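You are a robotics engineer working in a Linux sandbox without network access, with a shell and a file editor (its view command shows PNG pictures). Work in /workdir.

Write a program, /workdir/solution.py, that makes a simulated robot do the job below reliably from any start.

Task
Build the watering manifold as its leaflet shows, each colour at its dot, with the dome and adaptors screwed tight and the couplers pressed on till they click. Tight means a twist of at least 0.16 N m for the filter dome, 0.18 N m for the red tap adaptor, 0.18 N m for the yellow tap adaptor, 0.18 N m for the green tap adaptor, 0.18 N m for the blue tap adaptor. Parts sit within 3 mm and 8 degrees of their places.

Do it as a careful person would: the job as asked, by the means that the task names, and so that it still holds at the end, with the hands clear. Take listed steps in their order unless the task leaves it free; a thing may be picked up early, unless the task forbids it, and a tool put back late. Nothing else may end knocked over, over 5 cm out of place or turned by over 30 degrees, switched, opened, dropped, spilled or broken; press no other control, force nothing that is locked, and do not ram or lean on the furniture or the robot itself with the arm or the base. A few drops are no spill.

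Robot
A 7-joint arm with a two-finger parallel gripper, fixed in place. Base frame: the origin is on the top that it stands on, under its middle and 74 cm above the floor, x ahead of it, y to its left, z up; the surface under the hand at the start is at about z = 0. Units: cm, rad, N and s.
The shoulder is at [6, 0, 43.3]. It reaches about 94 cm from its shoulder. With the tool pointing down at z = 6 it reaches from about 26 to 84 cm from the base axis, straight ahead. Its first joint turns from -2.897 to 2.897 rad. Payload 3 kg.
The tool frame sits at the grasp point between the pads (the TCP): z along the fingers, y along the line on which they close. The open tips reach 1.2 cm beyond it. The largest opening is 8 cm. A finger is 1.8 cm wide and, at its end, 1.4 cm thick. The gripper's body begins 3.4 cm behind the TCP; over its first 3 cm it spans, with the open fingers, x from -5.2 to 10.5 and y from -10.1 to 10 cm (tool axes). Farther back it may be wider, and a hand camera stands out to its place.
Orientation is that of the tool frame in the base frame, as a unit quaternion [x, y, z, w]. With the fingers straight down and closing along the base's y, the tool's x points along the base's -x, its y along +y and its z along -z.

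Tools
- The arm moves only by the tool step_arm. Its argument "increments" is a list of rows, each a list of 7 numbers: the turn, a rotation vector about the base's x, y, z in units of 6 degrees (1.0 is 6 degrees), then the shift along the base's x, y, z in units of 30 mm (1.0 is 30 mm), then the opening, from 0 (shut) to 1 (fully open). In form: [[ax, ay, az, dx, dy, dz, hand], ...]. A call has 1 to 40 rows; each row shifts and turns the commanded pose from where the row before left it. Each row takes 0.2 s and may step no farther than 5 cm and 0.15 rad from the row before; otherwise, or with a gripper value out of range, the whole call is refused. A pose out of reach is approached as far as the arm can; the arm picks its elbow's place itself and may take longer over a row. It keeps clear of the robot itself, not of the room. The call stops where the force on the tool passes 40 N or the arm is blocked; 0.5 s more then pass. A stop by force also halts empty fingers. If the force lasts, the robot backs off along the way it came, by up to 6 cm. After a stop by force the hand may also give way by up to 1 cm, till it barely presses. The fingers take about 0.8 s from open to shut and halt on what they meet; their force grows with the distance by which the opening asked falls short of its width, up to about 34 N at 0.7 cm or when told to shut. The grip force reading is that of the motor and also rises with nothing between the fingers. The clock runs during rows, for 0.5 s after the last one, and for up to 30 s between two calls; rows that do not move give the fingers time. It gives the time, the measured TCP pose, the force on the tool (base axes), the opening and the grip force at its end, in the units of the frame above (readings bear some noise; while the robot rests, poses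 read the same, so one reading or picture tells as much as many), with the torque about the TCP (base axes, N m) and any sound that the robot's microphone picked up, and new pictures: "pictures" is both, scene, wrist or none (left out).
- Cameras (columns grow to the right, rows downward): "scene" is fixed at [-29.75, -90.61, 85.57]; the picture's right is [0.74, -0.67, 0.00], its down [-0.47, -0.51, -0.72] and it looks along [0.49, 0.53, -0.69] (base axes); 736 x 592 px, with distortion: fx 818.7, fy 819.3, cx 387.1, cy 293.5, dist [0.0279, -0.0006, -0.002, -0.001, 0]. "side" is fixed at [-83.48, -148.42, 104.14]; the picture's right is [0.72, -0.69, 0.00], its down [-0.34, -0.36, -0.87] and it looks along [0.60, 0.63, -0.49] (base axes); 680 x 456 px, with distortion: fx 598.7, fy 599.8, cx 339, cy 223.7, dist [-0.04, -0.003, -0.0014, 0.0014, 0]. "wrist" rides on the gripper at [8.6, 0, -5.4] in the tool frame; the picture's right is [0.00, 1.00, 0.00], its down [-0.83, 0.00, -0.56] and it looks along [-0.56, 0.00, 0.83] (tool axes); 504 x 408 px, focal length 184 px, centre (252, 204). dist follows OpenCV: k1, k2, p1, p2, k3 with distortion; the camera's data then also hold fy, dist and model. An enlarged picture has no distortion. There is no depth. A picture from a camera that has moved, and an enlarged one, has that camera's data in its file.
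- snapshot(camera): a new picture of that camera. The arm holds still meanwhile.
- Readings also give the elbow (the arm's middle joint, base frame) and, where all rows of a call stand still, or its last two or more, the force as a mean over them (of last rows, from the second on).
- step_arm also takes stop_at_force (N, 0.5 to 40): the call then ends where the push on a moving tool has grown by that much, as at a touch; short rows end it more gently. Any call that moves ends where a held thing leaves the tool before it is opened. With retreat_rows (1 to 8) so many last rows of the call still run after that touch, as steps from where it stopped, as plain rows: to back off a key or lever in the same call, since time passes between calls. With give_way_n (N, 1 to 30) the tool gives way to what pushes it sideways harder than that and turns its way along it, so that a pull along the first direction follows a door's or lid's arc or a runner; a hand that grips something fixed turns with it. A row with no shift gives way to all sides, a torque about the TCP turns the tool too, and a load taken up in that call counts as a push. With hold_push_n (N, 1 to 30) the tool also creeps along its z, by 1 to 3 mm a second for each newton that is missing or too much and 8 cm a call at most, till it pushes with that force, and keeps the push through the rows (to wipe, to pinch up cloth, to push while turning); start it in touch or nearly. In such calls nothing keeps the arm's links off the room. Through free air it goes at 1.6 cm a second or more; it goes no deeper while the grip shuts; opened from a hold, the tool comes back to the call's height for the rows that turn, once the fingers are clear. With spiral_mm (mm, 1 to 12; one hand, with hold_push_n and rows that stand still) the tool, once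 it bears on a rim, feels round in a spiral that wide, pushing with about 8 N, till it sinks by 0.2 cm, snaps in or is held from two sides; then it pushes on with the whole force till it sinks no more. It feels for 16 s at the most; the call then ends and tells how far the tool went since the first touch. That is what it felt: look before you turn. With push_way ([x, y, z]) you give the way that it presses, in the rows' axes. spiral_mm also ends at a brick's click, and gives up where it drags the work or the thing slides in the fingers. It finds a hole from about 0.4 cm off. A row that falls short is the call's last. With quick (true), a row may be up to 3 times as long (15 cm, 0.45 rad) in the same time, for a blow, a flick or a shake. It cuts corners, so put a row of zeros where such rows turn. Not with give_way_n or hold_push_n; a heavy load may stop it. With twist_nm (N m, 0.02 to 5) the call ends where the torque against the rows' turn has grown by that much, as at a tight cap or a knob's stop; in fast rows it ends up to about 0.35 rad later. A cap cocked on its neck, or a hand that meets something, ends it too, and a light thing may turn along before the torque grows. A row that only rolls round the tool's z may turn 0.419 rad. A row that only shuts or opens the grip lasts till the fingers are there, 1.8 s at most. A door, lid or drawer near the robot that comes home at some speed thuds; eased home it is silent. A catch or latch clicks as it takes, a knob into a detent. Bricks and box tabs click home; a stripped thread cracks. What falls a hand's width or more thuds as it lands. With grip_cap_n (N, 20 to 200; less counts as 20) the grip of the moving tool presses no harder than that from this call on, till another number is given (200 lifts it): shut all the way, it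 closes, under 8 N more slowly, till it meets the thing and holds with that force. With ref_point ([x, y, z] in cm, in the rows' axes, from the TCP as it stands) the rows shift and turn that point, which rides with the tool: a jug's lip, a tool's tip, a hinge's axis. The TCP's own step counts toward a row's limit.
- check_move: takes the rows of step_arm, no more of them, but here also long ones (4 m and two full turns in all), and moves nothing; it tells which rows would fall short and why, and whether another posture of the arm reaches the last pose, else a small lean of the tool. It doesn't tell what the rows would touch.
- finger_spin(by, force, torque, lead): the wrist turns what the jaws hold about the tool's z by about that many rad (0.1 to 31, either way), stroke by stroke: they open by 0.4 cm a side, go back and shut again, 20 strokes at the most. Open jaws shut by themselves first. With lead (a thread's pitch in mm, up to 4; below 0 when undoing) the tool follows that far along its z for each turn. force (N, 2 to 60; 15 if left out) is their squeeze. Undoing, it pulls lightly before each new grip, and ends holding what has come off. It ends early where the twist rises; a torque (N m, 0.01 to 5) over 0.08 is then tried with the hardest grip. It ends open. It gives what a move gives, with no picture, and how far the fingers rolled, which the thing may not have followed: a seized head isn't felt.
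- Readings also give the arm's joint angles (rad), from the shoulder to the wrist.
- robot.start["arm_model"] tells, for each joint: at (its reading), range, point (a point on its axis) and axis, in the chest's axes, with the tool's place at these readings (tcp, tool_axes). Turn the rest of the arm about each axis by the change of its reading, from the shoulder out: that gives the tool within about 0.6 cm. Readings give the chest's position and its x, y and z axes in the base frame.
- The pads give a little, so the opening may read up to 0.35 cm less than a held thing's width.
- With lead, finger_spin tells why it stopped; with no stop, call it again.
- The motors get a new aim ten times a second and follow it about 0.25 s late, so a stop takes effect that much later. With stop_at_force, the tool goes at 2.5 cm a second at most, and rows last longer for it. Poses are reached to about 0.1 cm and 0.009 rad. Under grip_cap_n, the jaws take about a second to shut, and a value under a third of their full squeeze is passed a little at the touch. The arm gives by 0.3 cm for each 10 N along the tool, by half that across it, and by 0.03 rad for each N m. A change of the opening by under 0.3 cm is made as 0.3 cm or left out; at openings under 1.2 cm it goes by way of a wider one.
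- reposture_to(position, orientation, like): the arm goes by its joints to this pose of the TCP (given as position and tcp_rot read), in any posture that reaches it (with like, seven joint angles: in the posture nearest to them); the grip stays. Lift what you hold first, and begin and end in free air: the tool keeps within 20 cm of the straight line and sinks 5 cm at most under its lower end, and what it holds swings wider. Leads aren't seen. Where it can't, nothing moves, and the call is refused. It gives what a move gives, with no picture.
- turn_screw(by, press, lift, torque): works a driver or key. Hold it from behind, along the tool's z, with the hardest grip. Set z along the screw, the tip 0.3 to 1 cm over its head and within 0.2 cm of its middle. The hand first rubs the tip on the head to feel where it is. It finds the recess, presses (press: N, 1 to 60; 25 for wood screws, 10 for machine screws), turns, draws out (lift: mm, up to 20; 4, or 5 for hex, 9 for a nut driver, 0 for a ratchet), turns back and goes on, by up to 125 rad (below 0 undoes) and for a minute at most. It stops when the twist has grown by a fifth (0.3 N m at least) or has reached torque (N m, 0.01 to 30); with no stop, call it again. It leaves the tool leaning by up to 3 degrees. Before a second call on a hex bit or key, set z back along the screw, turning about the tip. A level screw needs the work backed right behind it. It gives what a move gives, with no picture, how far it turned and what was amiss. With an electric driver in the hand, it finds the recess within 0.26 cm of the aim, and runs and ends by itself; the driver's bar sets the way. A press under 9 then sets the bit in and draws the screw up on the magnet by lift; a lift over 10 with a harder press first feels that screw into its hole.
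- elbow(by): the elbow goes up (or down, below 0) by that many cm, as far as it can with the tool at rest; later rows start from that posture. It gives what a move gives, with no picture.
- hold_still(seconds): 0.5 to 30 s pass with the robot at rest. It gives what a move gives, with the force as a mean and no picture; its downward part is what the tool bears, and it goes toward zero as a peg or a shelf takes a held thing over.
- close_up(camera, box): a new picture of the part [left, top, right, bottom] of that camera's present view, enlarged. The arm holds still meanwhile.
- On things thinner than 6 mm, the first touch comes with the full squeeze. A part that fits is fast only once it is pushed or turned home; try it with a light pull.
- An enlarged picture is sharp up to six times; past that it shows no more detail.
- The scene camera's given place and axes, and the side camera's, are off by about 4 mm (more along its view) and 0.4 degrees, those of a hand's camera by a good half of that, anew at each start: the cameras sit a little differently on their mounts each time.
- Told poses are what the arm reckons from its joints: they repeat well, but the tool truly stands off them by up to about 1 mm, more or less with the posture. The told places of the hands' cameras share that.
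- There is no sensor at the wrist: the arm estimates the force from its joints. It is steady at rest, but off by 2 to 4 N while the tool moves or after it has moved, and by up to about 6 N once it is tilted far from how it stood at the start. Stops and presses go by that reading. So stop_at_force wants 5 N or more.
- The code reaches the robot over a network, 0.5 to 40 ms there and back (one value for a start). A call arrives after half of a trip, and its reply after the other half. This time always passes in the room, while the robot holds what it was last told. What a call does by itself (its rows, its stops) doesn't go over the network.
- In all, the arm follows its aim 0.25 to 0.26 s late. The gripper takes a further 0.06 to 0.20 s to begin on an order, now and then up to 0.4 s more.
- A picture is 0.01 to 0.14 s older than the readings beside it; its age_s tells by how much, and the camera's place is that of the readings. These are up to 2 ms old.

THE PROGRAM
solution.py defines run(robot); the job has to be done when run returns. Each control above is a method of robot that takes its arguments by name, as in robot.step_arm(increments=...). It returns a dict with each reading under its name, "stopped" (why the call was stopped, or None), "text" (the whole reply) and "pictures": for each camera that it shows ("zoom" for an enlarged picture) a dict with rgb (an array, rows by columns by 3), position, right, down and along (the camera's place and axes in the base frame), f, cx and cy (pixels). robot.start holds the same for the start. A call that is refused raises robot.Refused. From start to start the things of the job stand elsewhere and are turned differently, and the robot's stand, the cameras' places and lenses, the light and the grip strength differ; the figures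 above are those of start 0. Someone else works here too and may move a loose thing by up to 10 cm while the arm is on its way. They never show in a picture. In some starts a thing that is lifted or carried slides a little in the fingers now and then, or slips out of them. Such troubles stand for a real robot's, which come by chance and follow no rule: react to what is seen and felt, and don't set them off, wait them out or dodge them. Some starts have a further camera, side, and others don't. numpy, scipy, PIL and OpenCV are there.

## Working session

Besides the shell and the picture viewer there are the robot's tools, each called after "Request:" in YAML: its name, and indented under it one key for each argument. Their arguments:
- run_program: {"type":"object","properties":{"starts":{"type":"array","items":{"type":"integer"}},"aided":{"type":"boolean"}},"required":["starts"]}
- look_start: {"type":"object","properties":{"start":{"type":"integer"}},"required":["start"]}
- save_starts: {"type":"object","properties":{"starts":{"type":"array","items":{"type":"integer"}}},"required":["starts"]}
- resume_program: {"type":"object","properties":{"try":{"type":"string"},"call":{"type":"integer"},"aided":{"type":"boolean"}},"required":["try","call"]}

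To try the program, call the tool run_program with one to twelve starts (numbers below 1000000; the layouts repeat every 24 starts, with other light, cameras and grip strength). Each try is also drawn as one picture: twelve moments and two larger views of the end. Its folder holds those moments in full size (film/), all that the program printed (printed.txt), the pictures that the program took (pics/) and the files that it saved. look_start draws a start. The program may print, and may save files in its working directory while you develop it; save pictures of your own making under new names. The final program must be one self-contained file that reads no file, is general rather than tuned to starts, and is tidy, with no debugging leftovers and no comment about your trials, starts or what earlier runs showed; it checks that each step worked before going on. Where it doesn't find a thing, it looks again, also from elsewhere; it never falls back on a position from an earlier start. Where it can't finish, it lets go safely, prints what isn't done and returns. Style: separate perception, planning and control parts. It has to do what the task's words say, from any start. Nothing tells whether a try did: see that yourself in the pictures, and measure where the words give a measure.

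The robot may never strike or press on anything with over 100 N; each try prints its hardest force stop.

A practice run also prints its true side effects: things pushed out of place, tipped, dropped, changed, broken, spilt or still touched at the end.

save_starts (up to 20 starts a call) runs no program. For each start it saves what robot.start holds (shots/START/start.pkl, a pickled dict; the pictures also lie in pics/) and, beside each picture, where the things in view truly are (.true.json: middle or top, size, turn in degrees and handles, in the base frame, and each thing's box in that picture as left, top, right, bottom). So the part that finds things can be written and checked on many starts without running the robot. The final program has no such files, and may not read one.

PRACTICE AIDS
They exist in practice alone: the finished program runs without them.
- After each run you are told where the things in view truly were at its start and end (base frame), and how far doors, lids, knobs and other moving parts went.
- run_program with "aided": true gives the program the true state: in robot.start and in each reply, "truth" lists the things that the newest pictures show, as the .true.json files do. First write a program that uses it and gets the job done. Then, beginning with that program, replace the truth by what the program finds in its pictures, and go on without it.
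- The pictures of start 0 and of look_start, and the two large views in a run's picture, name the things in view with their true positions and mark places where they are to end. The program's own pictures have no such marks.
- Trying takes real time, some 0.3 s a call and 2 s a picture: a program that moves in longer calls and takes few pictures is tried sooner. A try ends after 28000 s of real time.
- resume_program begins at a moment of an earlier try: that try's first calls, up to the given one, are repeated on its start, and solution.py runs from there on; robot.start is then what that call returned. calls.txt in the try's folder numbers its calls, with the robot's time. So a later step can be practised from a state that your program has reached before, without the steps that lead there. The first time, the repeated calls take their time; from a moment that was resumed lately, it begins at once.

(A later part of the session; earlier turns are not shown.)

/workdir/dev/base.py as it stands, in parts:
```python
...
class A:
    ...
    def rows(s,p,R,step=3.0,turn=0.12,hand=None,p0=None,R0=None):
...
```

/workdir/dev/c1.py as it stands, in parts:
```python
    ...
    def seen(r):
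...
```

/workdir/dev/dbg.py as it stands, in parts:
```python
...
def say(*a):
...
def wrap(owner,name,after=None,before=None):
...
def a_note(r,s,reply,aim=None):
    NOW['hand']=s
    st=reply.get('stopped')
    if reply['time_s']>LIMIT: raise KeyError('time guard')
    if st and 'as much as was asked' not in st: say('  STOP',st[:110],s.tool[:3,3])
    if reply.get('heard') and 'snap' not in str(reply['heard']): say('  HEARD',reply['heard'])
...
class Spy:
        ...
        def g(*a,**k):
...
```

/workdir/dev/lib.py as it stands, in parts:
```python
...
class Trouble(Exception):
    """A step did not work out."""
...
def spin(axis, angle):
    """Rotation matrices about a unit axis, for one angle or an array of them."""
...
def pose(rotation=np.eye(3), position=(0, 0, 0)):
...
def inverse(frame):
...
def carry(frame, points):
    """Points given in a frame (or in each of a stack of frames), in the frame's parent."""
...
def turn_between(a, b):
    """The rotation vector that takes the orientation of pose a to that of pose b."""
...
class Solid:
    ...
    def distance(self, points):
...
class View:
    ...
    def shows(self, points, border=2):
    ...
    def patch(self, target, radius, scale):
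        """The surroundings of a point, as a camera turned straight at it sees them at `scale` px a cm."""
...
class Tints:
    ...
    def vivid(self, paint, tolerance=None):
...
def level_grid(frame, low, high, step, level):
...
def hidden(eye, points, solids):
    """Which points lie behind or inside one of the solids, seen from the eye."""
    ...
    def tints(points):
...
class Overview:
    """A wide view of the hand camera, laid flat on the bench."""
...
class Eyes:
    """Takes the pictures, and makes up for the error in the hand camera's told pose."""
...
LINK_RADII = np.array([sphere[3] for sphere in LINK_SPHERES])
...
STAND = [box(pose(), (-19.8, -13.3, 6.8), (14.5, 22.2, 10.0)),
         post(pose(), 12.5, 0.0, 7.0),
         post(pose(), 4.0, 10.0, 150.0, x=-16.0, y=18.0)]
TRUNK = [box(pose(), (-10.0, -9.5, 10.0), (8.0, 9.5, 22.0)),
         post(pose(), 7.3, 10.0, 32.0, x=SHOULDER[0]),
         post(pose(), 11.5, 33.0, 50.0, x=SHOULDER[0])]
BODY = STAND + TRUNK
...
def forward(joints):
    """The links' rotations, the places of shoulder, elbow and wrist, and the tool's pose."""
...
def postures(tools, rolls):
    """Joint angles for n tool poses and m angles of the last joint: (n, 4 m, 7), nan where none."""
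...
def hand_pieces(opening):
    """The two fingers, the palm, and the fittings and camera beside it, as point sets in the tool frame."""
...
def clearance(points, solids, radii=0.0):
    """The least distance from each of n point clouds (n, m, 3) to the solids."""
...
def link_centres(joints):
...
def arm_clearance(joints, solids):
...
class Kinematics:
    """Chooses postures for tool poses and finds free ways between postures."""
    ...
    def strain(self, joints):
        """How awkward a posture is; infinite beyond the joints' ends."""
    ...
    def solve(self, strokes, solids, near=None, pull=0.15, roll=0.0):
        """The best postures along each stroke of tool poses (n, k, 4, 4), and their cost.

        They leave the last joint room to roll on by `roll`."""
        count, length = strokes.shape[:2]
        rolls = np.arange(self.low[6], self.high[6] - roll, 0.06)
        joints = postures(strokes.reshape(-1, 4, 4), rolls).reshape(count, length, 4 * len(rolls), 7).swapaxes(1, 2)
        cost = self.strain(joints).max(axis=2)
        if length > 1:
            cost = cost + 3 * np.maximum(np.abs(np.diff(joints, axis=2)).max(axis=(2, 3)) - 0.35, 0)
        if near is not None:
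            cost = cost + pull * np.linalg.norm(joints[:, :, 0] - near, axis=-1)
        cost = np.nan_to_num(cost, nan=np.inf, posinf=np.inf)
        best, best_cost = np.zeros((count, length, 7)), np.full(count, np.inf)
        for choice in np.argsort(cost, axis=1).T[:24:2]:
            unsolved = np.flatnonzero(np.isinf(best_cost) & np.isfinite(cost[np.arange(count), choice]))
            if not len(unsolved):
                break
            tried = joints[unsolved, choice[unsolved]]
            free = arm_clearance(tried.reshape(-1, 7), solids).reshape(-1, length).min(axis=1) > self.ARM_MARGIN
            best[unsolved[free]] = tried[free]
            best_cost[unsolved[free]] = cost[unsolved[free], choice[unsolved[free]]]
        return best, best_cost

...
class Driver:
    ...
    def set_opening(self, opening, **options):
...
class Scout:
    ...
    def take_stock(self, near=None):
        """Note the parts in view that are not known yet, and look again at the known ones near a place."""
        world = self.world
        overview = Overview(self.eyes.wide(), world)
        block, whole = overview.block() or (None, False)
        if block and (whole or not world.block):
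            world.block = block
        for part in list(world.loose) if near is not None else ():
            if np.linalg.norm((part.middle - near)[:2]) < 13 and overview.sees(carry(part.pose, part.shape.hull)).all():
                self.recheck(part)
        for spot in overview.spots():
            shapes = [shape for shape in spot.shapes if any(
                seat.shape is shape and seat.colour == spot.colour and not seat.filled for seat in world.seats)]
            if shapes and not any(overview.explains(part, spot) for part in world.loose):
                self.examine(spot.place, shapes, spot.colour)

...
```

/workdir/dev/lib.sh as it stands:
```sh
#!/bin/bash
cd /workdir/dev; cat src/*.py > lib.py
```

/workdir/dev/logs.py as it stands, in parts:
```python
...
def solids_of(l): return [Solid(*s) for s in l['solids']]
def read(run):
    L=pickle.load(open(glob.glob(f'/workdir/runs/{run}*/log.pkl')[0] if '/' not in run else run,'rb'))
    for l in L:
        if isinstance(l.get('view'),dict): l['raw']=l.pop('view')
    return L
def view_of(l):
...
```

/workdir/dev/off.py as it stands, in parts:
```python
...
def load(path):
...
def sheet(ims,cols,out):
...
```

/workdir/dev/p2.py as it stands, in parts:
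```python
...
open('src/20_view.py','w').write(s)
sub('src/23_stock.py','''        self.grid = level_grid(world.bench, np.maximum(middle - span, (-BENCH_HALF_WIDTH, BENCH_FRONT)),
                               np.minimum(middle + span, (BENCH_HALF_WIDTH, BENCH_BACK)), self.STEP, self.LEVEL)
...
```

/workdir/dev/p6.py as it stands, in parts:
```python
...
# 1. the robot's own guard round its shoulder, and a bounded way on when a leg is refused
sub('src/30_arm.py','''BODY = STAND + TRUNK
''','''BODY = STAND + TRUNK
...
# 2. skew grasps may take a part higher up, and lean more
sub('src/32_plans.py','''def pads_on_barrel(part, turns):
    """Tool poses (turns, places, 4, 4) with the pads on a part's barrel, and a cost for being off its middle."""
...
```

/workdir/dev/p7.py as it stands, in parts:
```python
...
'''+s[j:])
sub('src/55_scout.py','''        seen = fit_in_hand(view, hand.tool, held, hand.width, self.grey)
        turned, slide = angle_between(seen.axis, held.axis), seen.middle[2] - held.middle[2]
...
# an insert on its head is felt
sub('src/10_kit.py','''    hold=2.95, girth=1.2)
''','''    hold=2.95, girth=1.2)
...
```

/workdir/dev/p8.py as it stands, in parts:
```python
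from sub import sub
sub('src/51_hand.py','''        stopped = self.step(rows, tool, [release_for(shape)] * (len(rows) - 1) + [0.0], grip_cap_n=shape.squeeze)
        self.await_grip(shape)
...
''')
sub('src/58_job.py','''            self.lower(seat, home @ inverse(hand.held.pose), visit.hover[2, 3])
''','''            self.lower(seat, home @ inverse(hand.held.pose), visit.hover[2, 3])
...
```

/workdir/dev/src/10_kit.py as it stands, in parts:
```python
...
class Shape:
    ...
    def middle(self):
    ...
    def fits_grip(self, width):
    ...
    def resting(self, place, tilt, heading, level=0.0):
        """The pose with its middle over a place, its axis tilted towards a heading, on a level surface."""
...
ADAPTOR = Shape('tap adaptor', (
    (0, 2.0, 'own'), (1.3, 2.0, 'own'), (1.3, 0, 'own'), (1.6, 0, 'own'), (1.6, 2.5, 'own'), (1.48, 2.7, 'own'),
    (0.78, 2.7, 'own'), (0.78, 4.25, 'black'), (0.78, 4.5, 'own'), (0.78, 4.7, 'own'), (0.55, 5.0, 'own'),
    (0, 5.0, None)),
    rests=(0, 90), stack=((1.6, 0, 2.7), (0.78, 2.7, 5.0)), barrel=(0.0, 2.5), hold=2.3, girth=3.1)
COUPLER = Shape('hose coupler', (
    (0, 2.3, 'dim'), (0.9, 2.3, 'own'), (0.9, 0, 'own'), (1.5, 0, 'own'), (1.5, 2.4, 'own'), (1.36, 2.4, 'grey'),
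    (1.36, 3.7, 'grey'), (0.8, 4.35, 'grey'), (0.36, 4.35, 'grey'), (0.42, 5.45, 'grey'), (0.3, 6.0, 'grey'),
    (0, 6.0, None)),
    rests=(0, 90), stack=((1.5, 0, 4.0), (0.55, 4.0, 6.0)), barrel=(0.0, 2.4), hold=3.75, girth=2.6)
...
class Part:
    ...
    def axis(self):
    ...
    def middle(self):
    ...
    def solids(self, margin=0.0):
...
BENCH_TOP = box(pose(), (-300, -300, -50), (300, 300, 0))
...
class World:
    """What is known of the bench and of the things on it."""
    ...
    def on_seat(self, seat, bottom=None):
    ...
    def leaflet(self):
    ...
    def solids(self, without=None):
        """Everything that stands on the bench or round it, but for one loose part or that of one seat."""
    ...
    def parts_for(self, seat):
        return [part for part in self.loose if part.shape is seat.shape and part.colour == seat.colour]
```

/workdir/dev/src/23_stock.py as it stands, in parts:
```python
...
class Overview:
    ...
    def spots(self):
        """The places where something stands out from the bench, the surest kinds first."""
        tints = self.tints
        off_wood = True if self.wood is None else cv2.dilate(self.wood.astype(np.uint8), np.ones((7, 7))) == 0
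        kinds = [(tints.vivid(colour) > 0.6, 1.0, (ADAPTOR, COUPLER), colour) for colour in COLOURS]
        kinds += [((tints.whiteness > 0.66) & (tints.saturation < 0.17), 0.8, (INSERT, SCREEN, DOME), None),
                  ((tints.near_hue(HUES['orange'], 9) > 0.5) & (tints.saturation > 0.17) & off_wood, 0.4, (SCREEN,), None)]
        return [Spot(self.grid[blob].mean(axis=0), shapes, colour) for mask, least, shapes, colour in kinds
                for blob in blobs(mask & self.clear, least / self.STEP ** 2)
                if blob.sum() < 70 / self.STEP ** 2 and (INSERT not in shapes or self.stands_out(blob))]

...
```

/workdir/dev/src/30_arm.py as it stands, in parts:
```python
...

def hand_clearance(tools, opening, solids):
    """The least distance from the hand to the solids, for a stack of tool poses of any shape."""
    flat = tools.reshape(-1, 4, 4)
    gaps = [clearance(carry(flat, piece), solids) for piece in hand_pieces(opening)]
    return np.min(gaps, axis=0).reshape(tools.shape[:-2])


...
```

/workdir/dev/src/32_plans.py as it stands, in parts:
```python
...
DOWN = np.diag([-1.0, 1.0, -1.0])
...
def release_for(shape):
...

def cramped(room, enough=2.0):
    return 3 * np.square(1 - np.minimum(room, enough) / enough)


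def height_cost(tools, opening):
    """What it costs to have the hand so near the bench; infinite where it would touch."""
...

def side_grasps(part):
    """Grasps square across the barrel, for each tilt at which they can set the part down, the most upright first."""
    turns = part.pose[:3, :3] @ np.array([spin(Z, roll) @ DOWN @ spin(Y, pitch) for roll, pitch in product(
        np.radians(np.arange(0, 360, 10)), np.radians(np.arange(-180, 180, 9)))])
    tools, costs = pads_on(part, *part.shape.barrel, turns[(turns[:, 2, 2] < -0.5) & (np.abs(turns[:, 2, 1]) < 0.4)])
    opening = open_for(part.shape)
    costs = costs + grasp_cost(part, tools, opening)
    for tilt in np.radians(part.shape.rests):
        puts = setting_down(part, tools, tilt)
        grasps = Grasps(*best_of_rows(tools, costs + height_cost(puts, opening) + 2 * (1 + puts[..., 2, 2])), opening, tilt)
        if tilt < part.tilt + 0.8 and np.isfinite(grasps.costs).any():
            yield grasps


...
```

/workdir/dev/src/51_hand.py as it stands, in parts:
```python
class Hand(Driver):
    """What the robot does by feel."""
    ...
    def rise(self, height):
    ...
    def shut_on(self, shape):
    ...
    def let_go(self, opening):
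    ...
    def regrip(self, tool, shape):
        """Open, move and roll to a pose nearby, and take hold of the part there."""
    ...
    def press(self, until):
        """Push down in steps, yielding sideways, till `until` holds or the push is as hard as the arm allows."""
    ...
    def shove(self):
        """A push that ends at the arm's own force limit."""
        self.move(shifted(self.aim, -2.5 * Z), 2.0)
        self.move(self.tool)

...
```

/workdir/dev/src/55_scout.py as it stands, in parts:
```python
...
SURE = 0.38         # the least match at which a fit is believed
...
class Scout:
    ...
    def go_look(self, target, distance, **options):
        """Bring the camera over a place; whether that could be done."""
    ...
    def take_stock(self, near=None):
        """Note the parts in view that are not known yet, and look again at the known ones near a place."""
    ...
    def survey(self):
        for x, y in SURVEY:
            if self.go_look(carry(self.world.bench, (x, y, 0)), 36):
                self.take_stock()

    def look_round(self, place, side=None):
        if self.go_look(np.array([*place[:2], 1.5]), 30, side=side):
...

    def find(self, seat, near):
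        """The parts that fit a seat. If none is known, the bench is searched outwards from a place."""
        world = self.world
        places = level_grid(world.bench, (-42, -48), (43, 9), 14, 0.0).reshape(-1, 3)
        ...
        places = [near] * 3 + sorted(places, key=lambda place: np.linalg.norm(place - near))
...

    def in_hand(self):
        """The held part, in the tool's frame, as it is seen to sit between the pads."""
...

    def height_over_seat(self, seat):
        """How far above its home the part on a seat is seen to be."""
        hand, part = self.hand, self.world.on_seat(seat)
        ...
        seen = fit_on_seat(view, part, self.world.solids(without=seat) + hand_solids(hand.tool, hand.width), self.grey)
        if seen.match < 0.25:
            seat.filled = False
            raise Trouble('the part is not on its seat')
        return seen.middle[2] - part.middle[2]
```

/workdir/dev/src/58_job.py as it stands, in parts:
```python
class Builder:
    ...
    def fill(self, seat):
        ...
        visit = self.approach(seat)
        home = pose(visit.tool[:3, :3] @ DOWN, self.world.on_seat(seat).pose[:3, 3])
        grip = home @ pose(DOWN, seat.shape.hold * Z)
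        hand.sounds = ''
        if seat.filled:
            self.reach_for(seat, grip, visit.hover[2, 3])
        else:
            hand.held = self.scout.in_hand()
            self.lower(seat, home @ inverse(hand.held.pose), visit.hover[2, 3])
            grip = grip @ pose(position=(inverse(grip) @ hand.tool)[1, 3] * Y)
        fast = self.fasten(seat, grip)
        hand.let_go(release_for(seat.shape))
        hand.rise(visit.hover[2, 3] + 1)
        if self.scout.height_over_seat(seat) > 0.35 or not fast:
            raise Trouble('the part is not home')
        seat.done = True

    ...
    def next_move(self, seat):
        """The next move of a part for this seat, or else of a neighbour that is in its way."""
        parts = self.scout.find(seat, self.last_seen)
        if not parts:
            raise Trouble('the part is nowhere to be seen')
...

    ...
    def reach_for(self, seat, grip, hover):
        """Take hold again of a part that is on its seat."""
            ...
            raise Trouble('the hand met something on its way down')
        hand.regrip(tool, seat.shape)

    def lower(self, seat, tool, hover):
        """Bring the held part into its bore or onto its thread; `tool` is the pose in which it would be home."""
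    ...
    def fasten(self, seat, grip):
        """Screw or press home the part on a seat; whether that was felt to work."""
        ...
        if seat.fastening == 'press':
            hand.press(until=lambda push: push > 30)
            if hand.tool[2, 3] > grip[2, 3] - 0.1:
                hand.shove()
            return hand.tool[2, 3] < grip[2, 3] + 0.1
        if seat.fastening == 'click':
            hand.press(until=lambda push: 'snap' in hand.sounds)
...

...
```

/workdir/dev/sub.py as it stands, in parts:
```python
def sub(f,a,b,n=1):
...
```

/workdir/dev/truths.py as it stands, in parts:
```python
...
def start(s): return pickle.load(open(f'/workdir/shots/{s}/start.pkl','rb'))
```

```bash
cd /workdir; grep -n "green coupler\|red coupler" runs/025_start6/trace.txt | cut -c1-170 | awk 'NR<4 || NR>12'; cd dev; ./lib.sh; cat > t33.py <<'EOF'
from logs import *
L=read('025_start6'); l=L[75]; v=view_of(l); print([(t['name'],t['centre']) for t in l['truth']])
S=pickle.load(open('../shots/6/start.pkl','rb'))
class R: start=S
tool=pose(Rotation.from_quat(S['tcp_rot']).as_matrix(),S['position']); E=Eyes(R,tool)
T=v.camera@inverse(E.mount); print(T); T[:3,3]=(7.87,-17.85,2.97)
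for name,s in dict(green=Part(COUPLER,None,pose(position=(3.5,-26.2,0))).solids(),blue=Part(COUPLER,None,COUPLER.resting((17,-16.1),np.pi/2,np.radians(56))).solids(),stand=STAND,trunk=TRUNK,bench=[BENCH_TOP]).items():
    print(name,[clearance(carry(T[None],p),s)[0].round(2) for p in hand_pieces(5.0)])
sheet([np.clip(view_of(L[n]).rgb,0,255).astype(np.uint8) for n in (75,78)],2,'m1.png')
EOF
python t33.py
```

```text
17:  76.0   #22 identify red coupler [  7.87 -18.58   1.5 ] t90 m0.81 d36 err [-0.03 -0.08  0.  ] tilt 90 dyaw -1
194:1214.5  move red coupler [  7.87 -18.58   1.5 ] t90 m0.81 open 5.0 skew 0 z [ 0.06  0.81 -0.59] cost 2.9 to [  9.88 -45.02   2.21] 3.1
195:1222.6   #75 identify red coupler [  7.82 -18.59   1.5 ] t90 m0.82 d18 err [-0.08 -0.09  0.  ] tilt 90 dyaw -1
287:1511.1   #116 identify green coupler [  3.44 -26.27   3.  ] t0 m0.46 d16 err [-0.06 -0.07  0.  ] tilt 0 dyaw -0
317:1649.1  move red coupler [  7.88 -18.6    1.5 ] t90 m0.82 open 5.0 skew 0 z [ 0.06  0.81 -0.59] cost 3.5 to [  2.61 -38.54   2.21] 4.2
318:1658.0   #125 identify red coupler [  7.8  -18.61   1.5 ] t90 m0.81 d18 err [-0.1  -0.11  0.  ] tilt 90 dyaw -1
321:1683.5  move red coupler [  2.29 -38.05   3.  ] t0 m0.81 open 5.0 skew 0 z [ 0.  0. -1.] cost 0.5
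322:1689.8   #126 identify red coupler [  2.19 -38.14   3.  ] t0 m0.68 d16 err [-0.01 -0.14  0.  ] tilt 0 dyaw 0
[('watering manifold', [38.4, -18.0, 3.8]), ('filter screen', [47.8, -8.3, 9.0]), ('flow insert', [38.0, -18.4, 7.5]), ('flow insert', [29.0, -27.7, 7.5]), ('flow insert', [42.6, -13.7, 7.5]), ('flow insert', [33.5, -23.0, 7.5]), ('filter dome', [47.8, -8.3, 9.5]), ('red tap adaptor', [42.5, -13.7, 8.9]), ('red hose coupler', [7.9, -18.5, 1.5]), ('yellow tap adaptor', [38.0, -18.3, 8.9]), ('yellow hose coupler', [32.2, -3.5, 1.5]), ('green tap adaptor', [33.5, -23.0, 8.9]), ('green hose coupler', [3.5, -26.2, 3.0]), ('blue tap adaptor', [28.9, -27.6, 8.9]), ('blue hose coupler', [17.0, -16.1, 1.5]), ('insert block', [16.4, -32.4, 0.9])]
[[  0.05   1.     0.06   7.79]
 [  0.59  -0.08   0.81 -17.93]
 [  0.81  -0.    -0.59   8.78]
 [  0.     0.     0.     1.  ]]
green [np.float64(6.0), np.float64(4.03), np.float64(0.61), np.float64(6.0), np.float64(0.19), np.float64(6.0), np.float64(2.55)]
blue [np.float64(2.24), np.float64(6.0), np.float64(3.09), np.float64(6.0), np.float64(6.0), np.float64(6.0), np.float64(6.0)]
stand [np.float64(4.97), np.float64(4.02), np.float64(5.38), np.float64(4.52), np.float64(6.0), np.float64(6.0), np.float64(6.0)]
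trunk [np.float64(6.0), np.float64(6.0), np.float64(6.0), np.float64(6.0), np.float64(6.0), np.float64(6.0), np.float64(6.0)]
bench [np.float64(1.48), np.float64(1.51), np.float64(3.39), np.float64(6.0), np.float64(1.4), np.float64(6.0), np.float64(6.0)]
```

View /workdir/dev/m1.png

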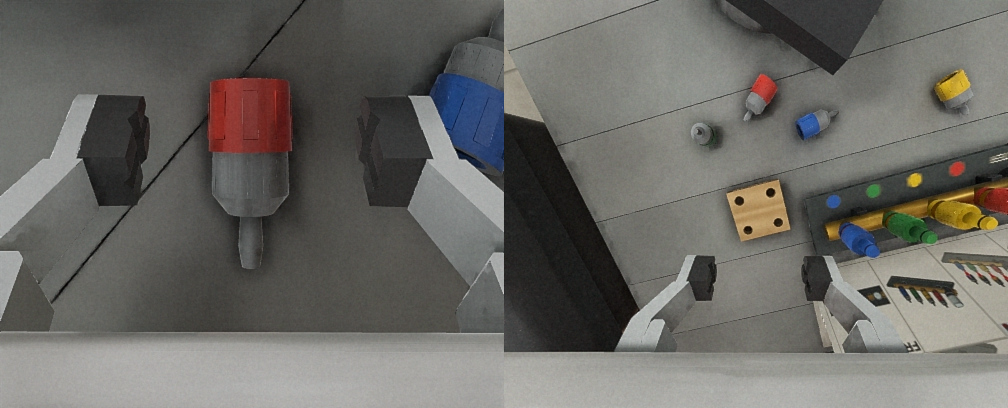

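```bash
cd /workdir; grep -h "survey:" runs/02[35]*/trace.txt | tr '\n' ';'; echo; sed -n 3,24p runs/025_start6/trace.txt | cut -c1-130; cd dev; cat > t34.py <<'EOF'
from logs import *
L=read('025_start6'); ims=[]
for n,l in enumerate(L[:30]):
    if l['tag']=='overview':
        v=view_of(l); p=np.array([3.5,-26.2,2]); print(n,v.eye,v.shows(p), hidden(v.eye,p,BODY))
        if v.shows(p): ims.append(np.nan_to_num(v.patch(p,8,14).rgb).clip(0,255).astype(np.uint8))
        W=World(l['manifold'],l['bench']); o=Overview(v,W); m=np.linalg.norm((o.grid-p)[...,:2],axis=-1)<4
        print(o.clear[m].mean(), ((o.tints.vivid('green')>.6)&m).sum()*.04)
sheet(ims,5,'m1.png')
EOF
python t34.py
```

```text
 103.5 survey: 14 parts; block True;  91.9 survey: 14 parts; block True;  95.3 survey: 14 parts; block True; 106.4 survey: 14 parts; block True; 100.2 survey: 14 parts; block True;  91.8 survey: 13 parts; block True;  91.4 survey: 14 parts; block True;  95.4 survey: 14 parts; block True;  92.4 survey: 13 parts; block True;  89.2 survey: 14 parts; block True;  96.7 survey: 14 parts; block True;  98.7 survey: 14 parts; block True;  90.7 survey: 14 parts; block True;  92.8 survey: 13 parts; block True;  90.7 survey: 14 parts; block True;
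  21.5   #8 overview 4 spots
  21.5   #9 identify yellow adaptor [38.69  4.7   1.6 ] t90 m0.84 d46 err [ 0.09 -0.    0.  ] tilt 90 dyaw -6
  21.5   #10 identify blue adaptor [48.17  5.2   1.6 ] t90 m0.82 d41 err [0.07 0.   0.  ] tilt 90 dyaw -5
  21.5   #11 identify  screen [57.71 18.39  3.  ] t0 m0.69 d44 err [ 0.11 -0.01  0.  ] tilt 0 dyaw 0
  21.5   #12 identify  dome [57.93  2.79  2.4 ] t90 m0.72 d36 err [ 0.13 -0.01 -0.  ] tilt 90 dyaw -0
  42.5   #13 overview 7 spots
  42.5   #14 identify red adaptor [35.66 17.07  1.6 ] t90 m0.85 d38 err [0.06 0.07 0.  ] tilt 90 dyaw -5
  42.5   #15 identify yellow coupler [32.36 -3.51  1.5 ] t90 m0.77 d46 err [ 0.16 -0.01  0.  ] tilt 90 dyaw -0
  42.5   #16 identify green adaptor [41.29 23.69  1.6 ] t90 m0.77 d36 err [ 0.09 -0.01  0.  ] tilt 90 dyaw -4
  59.1   #17 overview 8 spots
  59.1   #18 identify blue coupler [ 16.99 -16.13   1.5 ] t90 m0.77 d41 err [-0.01 -0.03  0.  ] tilt 90 dyaw -0
  59.1   #19 identify  insert [ 22.42 -12.12   1.25] t0 m0.70 d37 err [-0.08 -0.02 -0.05] tilt 0 dyaw -0
  59.1   #20 identify  insert [ 14.5  -23.04   1.25] t0 m0.70 d44 err [-0.1  -0.04 -0.05] tilt 0 dyaw -0
  76.0   #21 overview 8 spots
  76.0   #22 identify red coupler [  7.87 -18.58   1.5 ] t90 m0.81 d36 err [-0.03 -0.08  0.  ] tilt 90 dyaw -1
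  76.0   #23 identify  insert [  1.91 -47.01   1.25] t0 m0.82 d38 err [-0.09 -0.11 -0.05] tilt 0 dyaw 0
  76.0   #24 identify  insert [  9.96 -43.13   1.25] t0 m0.77 d36 err [-0.04 -0.13 -0.05] tilt 0 dyaw -0
  92.8   #25 overview 11 spots
  92.8   #26 identify yellow coupler [ 14.42 -27.68   3.3 ] t90 m-0.05 d35 err [-17.78 -24.18   1.8 ] tilt 90 dyaw 153
  92.8   #27 identify yellow coupler [ 19.08 -30.05   3.3 ] t90 m-0.05 d35 err [-13.12 -26.55   1.8 ] tilt 90 dyaw 62
  92.8 survey: 13 parts; block True
  92.8 SEAT filter screen
8 [70.46 -4.13 34.  ] False False
nan 0.0
13 [56.64 17.76 33.98] False False
nan 0.0
17 [33.5  -2.02 34.99] False False
0.0 0.0
21 [  8.81 -29.6   34.98] True False
1.0 0.0
25 [  7.22 -37.36  34.03] True False
0.9952343129467831 0.24/workdir/dev/t34.py:8: RuntimeWarning: Mean of empty slice.
  print(o.clear[m].mean(), ((o.tints.vivid('green')>.6)&m).sum()*.04)
numpy/_core/_methods.py:144: RuntimeWarning: invalid value encountered in scalar divide
  ret = ret.dtype.type(ret / rcount)
```

View /workdir/dev/m1.png

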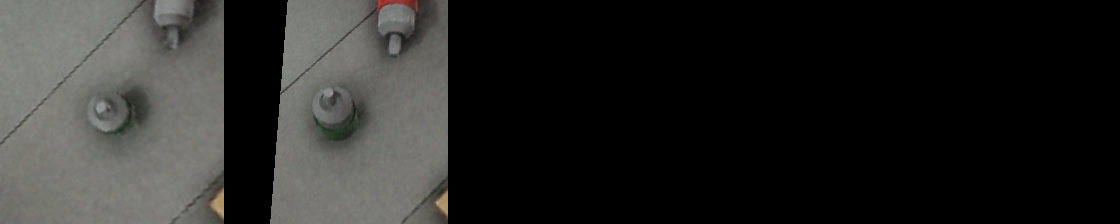

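```bash
cd /workdir; awk '$1>366 && $1<385' runs/025_start7/trace.txt | cut -c1-170;  grep -n "1269.0\|1263" runs/025_start3/calls.txt; grep -n "549.2" runs/025_start6/calls.txt; cd dev; cat > t35.py <<'EOF'
from logs import *
for run,n,st,p in (('025_start3',73,3,(42.82,-33.82,2.24)),('025_start6',55,6,(35.77,16.93,2.69))):
    L=read(run); l=L[n]; v=view_of(l); o=[k for k in L[:n] if k['tag']=='overview'][-1]
    S=pickle.load(open(f'../shots/{st}/start.pkl','rb'))
    class R: start=S
    tool=pose(Rotation.from_quat(S['tcp_rot']).as_matrix(),S['position']); E=Eyes(R,tool); K=Kinematics(S['arm_model'])
    H=v.camera@inverse(E.mount); T=H.copy(); T[:3,3]=p; sol=solids_of(l)[:-12]
    print(run,H[:3,3],H[:3,0],H[:3,2],len(sol))
    J,c=K.solve(np.array([[H,T]]),sol); print(J[0],c,arm_clearance(J[0],sol))
    rl=np.arange(K.low[6],K.high[6],0.1); Q=postures(T[None],rl)[0]; Q=Q[np.isfinite(K.strain(Q))]
    for q in Q[np.abs(Q-J[0,1]).max(1)<0.9]:
        C=link_centres(q[None]); g=np.array([(s.distance(C)-LINK_RADII).min() for s in sol]); print(q,'min %.1f by %d'%(g.min(),g.argmin()),'all %.1f'%arm_clearance(q[None],sol)[0], forward(q)[1][2])
EOF
python t35.py
```

```text
 366.6   SHOVE [ 39.5  -28.77   9.3 ] 
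 369.0   #42 on seat [-0.02  0.01  0.21] m0.76 true [-0.09 -0.05  0.  ] tilt 1
 369.0 DONE outlet 1 flow insert
 369.0 SEAT outlet 2 flow insert
 369.0  move  insert [ 22.1  -43.47   1.25] t0 m0.59 open 4.2 skew 0 z [ 0.  0. -1.] cost 0.1
 373.0   #43 identify  insert [ 22.07 -43.36   1.25] t0 m0.65 d16 err [-0.03  0.04 -0.05] tilt 0 dyaw -0
 379.1   STOP stopped in row 1: the force on the tool passed its limit at 43 N (the readings are from after the stop); the c [ 22.06 -43.43   2.96]
 380.8  picked w 1.12
 384.5   manifold [ 39.62 -34.78   0.  ] -90.03 n 4 misfit 0.008
 384.5   #44 in hand thought [ 0.02 -0.    1.71] seen [0. 0. 0.] pitch 0.3 m0.33 w1.12 true [-0.07  0.04 -0.01] tilt 0
781:781 1263.3 s step_arm
782:782 1263.3 s close_up
783:783 1263.3 s snapshot
785:785 1269.0 s step_arm
361:361 549.2 s step_arm
970:970 1549.2 s reposture_to
025_start3 [-0.77 33.48  8.22] [-0.38 -0.45  0.81] [-0.52 -0.62 -0.59] 40
[[0. 0. 0. 0. 0. 0. 0.]
 [0. 0. 0. 0. 0. 0. 0.]] [inf] [6. 6.]
025_start6 [35.65 16.89  8.87] [-0.69  0.42 -0.59] [ 0.5  -0.31 -0.81] 38
[[ 1.84  0.88 -0.72  2.83  0.27 -0.26  1.57]
 [ 1.7   1.06 -0.54  2.7   0.36 -0.35  1.57]] [0.9] [6.   1.11]
[ 1.4   1.   -0.23  2.58  1.03 -0.49  0.85] min 9.9 by 31 all -0.1 [17.93 20.03 16.03]
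[ 1.46  1.01 -0.29  2.6   0.96 -0.45  0.95] min 9.9 by 31 all -0.6 [18.13 19.27 16.44]
[ 1.52  1.02 -0.34  2.62  0.87 -0.42  1.05] min 9.9 by 31 all -0.8 [18.39 18.56 16.88]
[ 1.56  1.02 -0.38  2.64  0.78 -0.4   1.15] min 9.9 by 31 all -0.8 [18.73 17.89 17.34]
[ 1.6   1.03 -0.42  2.66  0.69 -0.38  1.25] min 9.9 by 31 all -0.4 [19.14 17.28 17.83]
[ 1.63  1.04 -0.46  2.67  0.59 -0.36  1.35] min 9.9 by 31 all -0.0 [19.6  16.72 18.33]
[ 1.66  1.05 -0.5   2.69  0.49 -0.35  1.45] min 9.9 by 31 all 0.4 [20.13 16.24 18.84]
[ 1.69  1.06 -0.54  2.7   0.38 -0.35  1.55] min 9.9 by 31 all 1.0 [20.7  15.82 19.35]
[ 1.72  1.07 -0.58  2.7   0.27 -0.34  1.65] min 9.9 by 31 all 1.6 [21.33 15.47 19.87]
[ 1.74  1.09 -0.61  2.71  0.17 -0.34  1.75] min 9.9 by 31 all 2.3 [21.99 15.21 20.38]
[ 1.76  1.1  -0.65  2.71  0.06 -0.34  1.85] min 9.9 by 31 all 3.0 [22.69 15.03 20.89]
[ 1.78  1.11 -0.69  2.71 -0.05 -0.34  1.95] min 9.9 by 31 all 3.8 [23.41 14.92 21.38]
```

```bash
cd /workdir/dev; sed -i "s#glob.glob(f'/workdir/runs/{run}\*/log.pkl')\[0\]#sorted(glob.glob(f'/workdir/runs/{run}*/log.pkl'),key=len)[0]#" logs.py; sed -i "s/,('025_start6',55,6,(35.77,16.93,2.69))/,/" t35.py; cat >> t35.py <<'EOF'
print(o['bench'],o['manifold']); print([(i,s.pose[:3,3],s.half) for i,s in enumerate(sol) if i in (0,1,2,3)])
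EOF
python t35.py; ls ../runs/025_start3/film | head -20
```

```text
025_start3 [ 43.09 -33.54   8.55] [ 0.2   0.78 -0.59] [-0.15 -0.57 -0.81] 40
[[ 0.29  0.93 -0.83  2.39 -0.33  0.    1.87]
 [ 0.23  1.11 -0.73  2.29 -0.22 -0.07  1.87]] [0.79] [6.   3.35]
[ 0.3   1.17 -0.65  2.25  0.63 -0.04  1.15] min -1.4 by 33 all -1.4 [ 38.81 -17.22  16.88]
[ 0.28  1.16 -0.65  2.26  0.51 -0.05  1.25] min -1.4 by 33 all -1.4 [ 38.34 -17.78  17.36]
[ 0.27  1.15 -0.66  2.28  0.39 -0.06  1.35] min -1.1 by 33 all -1.1 [ 37.95 -18.39  17.86]
[ 0.27  1.14 -0.67  2.28  0.28 -0.07  1.45] min -0.5 by 33 all -0.5 [ 37.63 -19.03  18.38]
[ 0.26  1.13 -0.69  2.29  0.16 -0.07  1.55] min 0.2 by 33 all 0.2 [ 37.4  -19.7   18.89]
[ 0.25  1.12 -0.7   2.29  0.04 -0.07  1.65] min 1.1 by 33 all 1.1 [ 37.25 -20.4   19.41]
[ 0.24  1.12 -0.72  2.29 -0.08 -0.07  1.75] min 2.1 by 33 all 2.1 [ 37.19 -21.11  19.92]
[ 0.23  1.11 -0.73  2.29 -0.2  -0.07  1.85] min 3.1 by 33 all 3.1 [ 37.22 -21.83  20.43]
[ 0.22  1.1  -0.74  2.28 -0.32 -0.06  1.95] min 4.2 by 33 all 4.2 [ 37.33 -22.55  20.92]
[[ 0.01  1.    0.   47.42]
 [-1.    0.01  0.    5.83]
 [ 0.    0.    1.    0.  ]
 [ 0.    0.    0.    1.  ]] [[-0.01  1.    0.   40.19]
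 [-1.   -0.01  0.    2.9 ]
 [ 0.    0.    1.    0.  ]
 [ 0.    0.    0.    1.  ]]
[(0, array([206.92,   7.16, 150.  ]), (np.float64(300.0), np.float64(140.5), np.float64(150.0))), (1, array([ 45.94, 183.32, 150.  ]), (np.float64(122.5), np.float64(300.0), np.float64(150.0))), (2, array([  48.9 , -171.67,   30.  ]), (np.float64(122.5), np.float64(300.0), np.float64(30.0))), (3, array([58.16,  5.91, 11.2 ]), (np.float64(21.0), np.float64(14.85), np.float64(4.5)))]
00_0s.png
01_50s.png
02_96s.png
03_160s.png
04_253s.png
05_352s.png
06_539s.png
07_702s.png
08_868s.png
09_1073s.png
10_1254s.png
11_1519s.png
```

```bash
cd /workdir; awk '$1>1712' runs/025_start6/trace.txt | cut -c1-170; grep -h -A3 "pressed.*snap" runs/025*/trace.txt | grep "pressed\|on seat" | sed -e 's/.*pressed \[ *[-0-9.]* *[-0-9.]*/|/' -e 's/.*on seat//' -e 's/ tilt.*//' | tr -d '\n' | tr '|' '\n' | cut -c1-100; grep -h -A1 "screwed" runs/025*/trace.txt | grep "on seat" | sed 's/.*on seat//' | awk '{print}' | sort -t m -k2 | head -8
```

```text
1712.7   manifold [ 38.46 -18.09  -0.12] -134.46 n 4 misfit 0.008
1712.7   manifold moved 0.17
1712.7   #127 in hand thought [-0.02 -0.    0.73] seen [0. 0. 0.] pitch 0.2 m0.62 w2.61 true [ 0.11 -0.03  0.  ] tilt 0
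1720.0   touch left 1.60 at [ 42.63 -13.75  13.81] lateral [-0.04  0.04]
1726.2   STOP stopped in row 3: it sank and bears again, or is held from two sides; the commanded pose is now the measured o [ 42.51 -13.64  13.  ]
1726.2   SPIRAL 4.0 [ 42.51 -13.64  13.  ] stopped in row 3: it sank and bears again, or is held from two sides; the commanded pose is now the measured one tool went sinc
1729.4   pressed [ 42.56 -13.71  12.87] snap
1732.0   #128 on seat [-0.02  0.05  0.37] m0.69 true [-0.16  0.1   0.12] tilt 0
1732.0 TROUBLE in fill : the part is not home | tool [ 42.56 -13.68  21.83] w 3.89
1733.8  look round [  2.29 -38.05   3.  ]
1739.6   #129 overview 1 spots
1739.6 SEAT red hose coupler
1743.1   manifold [ 38.46 -18.09  -0.1 ] -134.42 n 4 misfit 0.024
1744.1   #130 on seat [-0.06  0.05  0.19] m0.65 true [-0.16  0.1   0.1 ] tilt 0
1757.8   pressed [ 42.7  -13.8   12.81] 
1759.3   STOP stopped in row 5: the force on the tool passed its limit at 47 N (the readings are from after the stop); the c [ 42.68 -13.78  12.76]
1760.0   SHOVE [ 42.68 -13.78  12.76] 
1763.4   PULL True
1766.0   #131 on seat [-0.08  0.06  0.13] m0.66 true [-0.16  0.1   0.1 ] tilt 0
1766.0 DONE red hose coupler
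1767.5 real 2460 s

 12.92] snap [0.   0.02 0.04] m0.36 true [-0.17  0.18  0.01]
 12.94] snap [-0.01  0.04  0.04] m0.26 true [-0.07  0.28 -0.01]
 12.88] snap [-0.05  0.01  0.23] m0.41 true [-0.04  0.23 -0.05]
  12.91] snap [-0.08  0.02  0.2 ] m0.66 true [-0.03  0.19  0.02]
 12.91] snap [-0.05 -0.03  0.1 ] m0.69 true [ 0.01 -0.03  0.02]
 12.87] snap [-0.06  0.06  0.14] m0.68 true [-0.01  0.   -0.08]
 12.96] snap [-0.08  0.    0.15] m0.67 true [-0.05  0.01 -0.02]
 12.98] snap [-0.07 -0.04  0.26] m0.67 true [-0.05 -0.01  0.04]
 12.82] snap [-0.05  0.05  0.13] m0.62 true [-0.07  0.12 -0.02]
  12.85] snap [-0.06  0.01  0.09] m0.66 true [-0.14  0.19  0.05]
 12.87] snap [-0.06  0.01  0.03] m0.63 true [-0.12  0.11  0.03]
  12.91] snap [-0.07  0.01  0.14] m0.66 true [-0.05  0.16  0.09]
 12.89] snap [0.01 0.06 0.08] m0.59 true [0.13 0.04 0.02]
 12.93] snap [-0.02  0.03  0.05] m0.58 true [ 0.07  0.03 -0.04]
 12.91] snap [-0.01  0.08  0.21] m0.61 true [ 0.09  0.06 -0.01]
 12.97] snap [-0.02  0.03  0.19] m0.66 true [0.08 0.01 0.  ]
   12.89] snap [-0.07  0.04  0.08] m0.61 true [-0.07  0.03  0.01]
 12.91] snap [0.   0.02 0.2 ] m0.52 true [-0.01 -0.   -0.  ]
  13.  ] snap [-0.07  0.08  0.17] m0.64 true [-0.07  0.03 -0.  ]
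  12.91] snap [-0.08  0.04  0.19] m0.68 true [ 0.01  0.01 -0.01]
  12.87] snap [-0.    0.03  0.17] m0.59 true [-0.07  0.15 -0.02]
  12.9 ] snap [-0.08 -0.    0.23] m0.70 true [-0.04  0.12 -0.01]
  12.87] snap [-0.04  0.05  0.05] m0.58 true [-0.06  0.19 -0.02]
  12.87] snap [-0.02  0.05  0.37] m0.69 true [-0.16  0.1   0.12]
  12.92] snap [-0.08 -0.04  0.17] m0.68 true [-0.09 -0.02 -0.  ]
  12.85] snap [-0.05  0.01  0.22] m0.62 true [-0.11 -0.02  0.  ]
  12.88] snap [-0.03 -0.01  0.18] m0.48 true [-0.02 -0.04 -0.02]
   12.85] snap [-0.06 -0.01  0.17] m0.55 true [-0.02 -0.04 -0.  ]
 [-0.12  0.09  0.05] m0.20 true [-0.16  0.15  0.03] tilt 0
 [ 0.05  0.06 -0.35] m0.32 true [-0.1   0.26  0.01] tilt 0
 [-0.01  0.07 -0.11] m0.45 true [ 0.03  0.04 -0.03] tilt 0
 [-0.1   0.03 -0.01] m0.46 true [-0.1   0.12  0.01] tilt 0
 [ 0.    0.03 -0.01] m0.49 true [ 0.04 -0.06 -0.02] tilt 0
 [-0.07  0.08 -0.25] m0.52 true [ 0.04 -0.07  0.02] tilt 0
 [-0.03  0.02 -0.  ] m0.52 true [-0.14  0.26  0.01] tilt 0
 [-0.05  0.09 -0.24] m0.54 true [-0.09  0.11  0.11] tilt 0
```

```bash
cd /workdir/dev; cat > p9.py <<'EOF'
from sub import sub
# the held part is brought onto its seat with the hand turned as planned
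sub('src/58_job.py','''        home = pose(visit.tool[:3, :3] @ DOWN, self.world.on_seat(seat).pose[:3, 3])
        grip = home @ pose(DOWN, seat.shape.hold * Z)
        hand.sounds = ''
        if seat.filled:
            self.reach_for(seat, grip, visit.hover[2, 3])
        else:
            hand.held = self.scout.in_hand()
            self.lower(seat, home @ inverse(hand.held.pose), visit.hover[2, 3])
            grip = grip @ pose(position=(inverse(grip) @ hand.tool)[1, 3] * Y)
        fast = self.fasten(seat, grip)
        hand.let_go(release_for(seat.shape))
        hand.rise(visit.hover[2, 3] + 1)
        if self.scout.height_over_seat(seat) > 0.35 or not fast:
''','''        home, hover = self.world.on_seat(seat).pose[:3, 3], visit.hover[2, 3]
        grip = pose(visit.tool[:3, :3], home + seat.shape.hold * Z)
        hand.sounds = ''
        if seat.filled:
            self.reach_for(seat, grip, hover)
        else:
            hand.held = self.scout.in_hand()
            self.lower(seat, standing_at(home, hand.held, grip), hover)
            grip = grip @ pose(position=(inverse(grip) @ hand.tool)[1, 3] * Y)
        fast = self.fasten(seat, grip)
        hand.let_go(release_for(seat.shape))
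        hand.rise(hover + 1)
        if not fast or self.scout.height_over_seat(seat) > 0.7:
''')
sub('src/32_plans.py','''def side_grasps(part):''','''def standing_at(place, held, tool):
    """The pose, turned as little as may be from the given one, in which the tool stands a held part on a place."""
    turn = tool[:3, :3] @ spin(Y, -np.arctan2(held.axis[0], -held.axis[2]))
    return pose(turn, place - turn @ held.pose[:3, 3])


def side_grasps(part):''')
sub('src/55_scout.py','''        """How far above its home the part on a seat is seen to be."""''','''        """How far above its home the part on a seat is seen to be; 0 if it cannot be made out."""''')
sub('src/55_scout.py','''        if seen.match < 0.25:
            seat.filled = False
            raise Trouble('the part is not on its seat')
        return seen.middle[2] - part.middle[2]
''','''        return (seen.middle[2] - part.middle[2]) * (seen.match > SURE)
''')
sub('src/58_job.py','''        hand.regrip(tool, seat.shape)

''','''        hand.shut_on(seat.shape)
        if not seat.shape.fits_grip(hand.width):
            seat.filled = False
            raise Trouble('the part is not on its seat')

''')
sub('src/58_job.py','''            hand.press(until=lambda push: push > 30)
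            if hand.tool[2, 3] > grip[2, 3] - 0.1:
                hand.shove()
            return hand.tool[2, 3] < grip[2, 3] + 0.1
''','''            on_flange = grip[2, 3] - 0.12
            hand.press(until=lambda push: push > 12)
            hand.set_opening(seat.shape.girth + 0.45)
            hand.press(until=lambda push: push > 30)
            if hand.tool[2, 3] > on_flange:
                hand.shove()
            return hand.tool[2, 3] < on_flange + 0.1
''')
sub('src/51_hand.py','''-2.5 * Z), 2.0)''','''-2.5 * Z), 0.6)''')
# the survey goes on till every part is known
sub('src/55_scout.py','''            if self.go_look(carry(self.world.bench, (x, y, 0)), 36):
                self.take_stock()
''','''            if self.go_look(carry(self.world.bench, (x, y, 0)), 36):
                self.take_stock()
        self.search(self.world.all_known, carry(self.world.bench, (0, -20, 0)))
''')
s=open('src/55_scout.py').read(); i=s.index('    def find(self, seat, near):'); j=s.index('    def in_hand(')
open('src/55_scout.py','w').write(s[:i]+'''    def search(self, found, near):
        """Look over the bench, outwards from a place, till `found` holds."""
        world = self.world
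        places = level_grid(world.bench, (-42, -48), (43, 9), 14, 0.0).reshape(-1, 3)
        places = places[np.min([solid.distance(places + 8 * Z) for solid in STAND + [world.leaflet()]], axis=0) > 2]
        places = [near] * 3 + sorted(places, key=lambda place: np.linalg.norm(place - near))
        for count, place in enumerate(places):
            if found():
                return
            self.look_round(place, side=2.2 * count)

'''+s[j:])
sub('src/58_job.py','''        parts = self.scout.find(seat, self.last_seen)
''','''        self.scout.search(lambda: self.world.parts_for(seat), self.last_seen)
        parts = self.world.parts_for(seat)
''')
sub('src/10_kit.py','''and part.colour == seat.colour]
''','''and part.colour == seat.colour]

    def all_known(self):
        return len(self.loose) >= sum(not seat.filled for seat in self.seats)
''')
sub('src/23_stock.py','''(tints.vivid(colour) > 0.6, 1.0,''','''(tints.vivid(colour) > 0.5, 0.6,''')
# postures with room round the arm are preferred
sub('src/30_arm.py','''            unsolved = np.flatnonzero(np.isinf(best_cost) & np.isfinite(cost[np.arange(count), choice]))
            if not len(unsolved):
                break
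            tried = joints[unsolved, choice[unsolved]]
            free = arm_clearance(tried.reshape(-1, 7), solids).reshape(-1, length).min(axis=1) > self.ARM_MARGIN
            best[unsolved[free]] = tried[free]
            best_cost[unsolved[free]] = cost[unsolved[free], choice[unsolved[free]]]
''','''            rows = np.flatnonzero(cost[np.arange(count), choice] < best_cost)
            if not len(rows):
                break
            tried = joints[rows, choice[rows]]
            room = arm_clearance(tried.reshape(-1, 7), solids).reshape(-1, length).min(axis=1)
            total = cost[rows, choice[rows]] + np.where(room > self.ARM_MARGIN, 1.5 * cramped(room, 5.5), np.inf)
            better = total < best_cost[rows]
            best[rows[better]], best_cost[rows[better]] = tried[better], total[better]
''')
t='''def cramped(room, enough=2.0):
    return 3 * np.square(1 - np.minimum(room, enough) / enough)


'''
sub('src/32_plans.py',t,'')
sub('src/30_arm.py','def hand_clearance(',t.replace('''):
    return''','''):
    """What it costs to have so little room."""
    return''')+'def hand_clearance(')
sub('dbg.py',"say('  STOP',st[:110],s.tool[:3,3])","'it sank' in st or say('  STOP',st[:110],s.tool[:3,3],s.joints)")
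open('dbg.py','a').write('''
_touch=Hand.touch; PL={}
wrap(Hand,'travel',lambda r,s,planner,j: PL.update(planner=planner,j=j,at=s.joints))
def a_drift(r,s,g,expected=0):
    W=PL['planner'].world; a=arm_clearance(s.joints[None],W.solids())[0]
    Q=postures(s.tool[None],[PL['at'][6]])[0]; q=Q[np.nan_to_num(np.abs(Q-s.joints).max(1),nan=9).argmin()]
    say('  drift %.2f'%(s.joints[6]-PL['at'][6]),'room %.1f planned %.1f'%(a,arm_clearance(q[None],W.solids())[0]),s.joints,s.joints-q,'hover off %.2f'%np.abs(PL['j']-PL['at']).max())
wrap(Hand,'touch',a_drift)
''')
EOF
python p9.py; ./lib.sh; python - <<'EOF'
import sys; sys.path.insert(0,'/workdir/dev')
from off import *
held=Part(ADAPTOR,None,pose(spin(Y,0.2)@DOWN@spin(Z,1.0),(0.3,0,2.3))); g=pose(spin(Z,.7)@DOWN,(1,2,3))
T=standing_at(np.array([5,5,5.]),held,g); print(T@held.pose, np.degrees(turn_between(g,T)))
EOF
```

```text
[[-0.16 -0.94  0.3   5.  ]
 [ 0.96 -0.09  0.25  5.  ]
 [-0.21  0.33  0.92  5.  ]
 [ 0.    0.    0.    1.  ]] [-7.38  8.76 -0.  ]Traceback (most recent call last):
  File "/workdir/dev/p9.py", line 97, in <module>
    sub('src/30_arm.py','''            unsolved = np.flatnonzero(np.isinf(best_cost) & np.isfinite(cost[np.arange(count), choice]))
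    ~~~^^^^^^^^^^^^^^^^^^^^^^^^^^^^^^^^^^^^^^^^^^^^^^^^^^^^^^^^^^^^^^^^^^^^^^^^^^^^^^^^^^^^^^^^^^^^^^^^^^^^^^^^^^^^^^^^^^^^^^^^^^^^
                if not len(unsolved):
                ^^^^^^^^^^^^^^^^^^^^^
    ...<12 lines>...
                best[rows[better]], best_cost[rows[better]] = tried[better], total[better]
                ^^^^^^^^^^^^^^^^^^^^^^^^^^^^^^^^^^^^^^^^^^^^^^^^^^^^^^^^^^^^^^^^^^^^^^^^^^
    ''')
    ^^^^
  File "/workdir/dev/sub.py", line 3, in sub
    s=open(f).read(); assert s.count(a)>=1,(f,a); open(f,'w').write(s.replace(a,b) if n==0 else s.replace(a,b,n))
                             ^^^^^^^^^^^^^
AssertionError: ('/workdir/dev/src/30_arm.py', '            unsolved = np.flatnonzero(np.isinf(best_cost) & np.isfinite(cost[np.arange(count), choice]))\n            if not len(unsolved):\n                break\n            tried = joints[unsolved, choice[unsolved]]\n            free = arm_clearance(tried.reshape(-1, 7), solids).reshape(-1, length).min(axis=1) > self.ARM_MARGIN\n            best[unsolved[free]] = tried[free]\n            best_cost[unsolved[free]] = cost[unsolved[free], choice[unsolved[free]]]\n')
```

```bash
cd /workdir/dev; grep -n "unsolved" src/*.py | cut -c1-150; grep -n "def cramped" src/*.py
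```

```text
src/31_paths.py:34:            unsolved = np.flatnonzero(np.isinf(best_cost) & np.isfinite(cost[np.arange(count), choice]))
src/31_paths.py:35:            if not len(unsolved):
src/31_paths.py:37:            tried = joints[unsolved, choice[unsolved]]
src/31_paths.py:39:            best[unsolved[free]] = tried[free]
src/31_paths.py:40:            best_cost[unsolved[free]] = cost[unsolved[free], choice[unsolved[free]]]
src/32_plans.py:30:def cramped(room, enough=2.0):
```

```bash
cd /workdir/dev; python - <<'EOF'
s=open('p9.py').read(); i=s.index('# postures with room round')
t=s[i:].replace("sub('src/30_arm.py','''            unsolved","sub('src/31_paths.py','''            unsolved")
open('p9b.py','w').write('from sub import sub\n'+t+"\nsub('src/32_plans.py','spin(Y, -np.arctan2(held.axis[0], -held.axis[2]))','spin(Y, np.arctan2(held.axis[0], -held.axis[2]))')\n")
EOF
python p9b.py; ./lib.sh; python - <<'EOF'
import sys; sys.path.insert(0,'/workdir/dev')
from off import *
held=Part(ADAPTOR,None,pose(spin(Y,0.2)@DOWN@spin(Z,1.0),(0.3,0,2.3))); g=pose(spin(Z,.7)@DOWN,(1,2,3))
T=standing_at(np.array([5,5,5.]),held,g); print(T@held.pose, np.degrees(turn_between(g,T)))
EOF
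time python t30.py | head -5; python t35.py | head -3; ./mk.sh dbg.py
```

```text
[[-0.13 -0.99  0.    5.  ]
 [ 0.99 -0.13 -0.    5.  ]
 [ 0.   -0.    1.    5.  ]
 [ 0.    0.    0.    1.  ]] [ 7.38 -8.76 -0.  ]
bench [30.8   5.3   1.25]
None 4.2 24 room 10 reach 0 0 both 0 descents 0 max tilt 0.0
0.0 4.2 396 room 130 reach 81 39 both 0 descents 0 max tilt 54.0
None 4.2 3240 room 1131 reach 867 423 both 57 descents 18 max tilt 57.0
None 6.2 2088 room 707 reach 519 265 both 9 descents 7 max tilt 57.0
025_start3 [ 43.09 -33.54   8.55] [ 0.2   0.78 -0.59] [-0.15 -0.57 -0.81] 40
[[ 0.29  0.93 -0.83  2.39 -0.33  0.    1.87]
 [ 0.23  1.11 -0.73  2.29 -0.22 -0.07  1.87]] [1.48] [6.   3.35]
real	0m21.003s
user	0m18.890s
sys	0m2.259s
```

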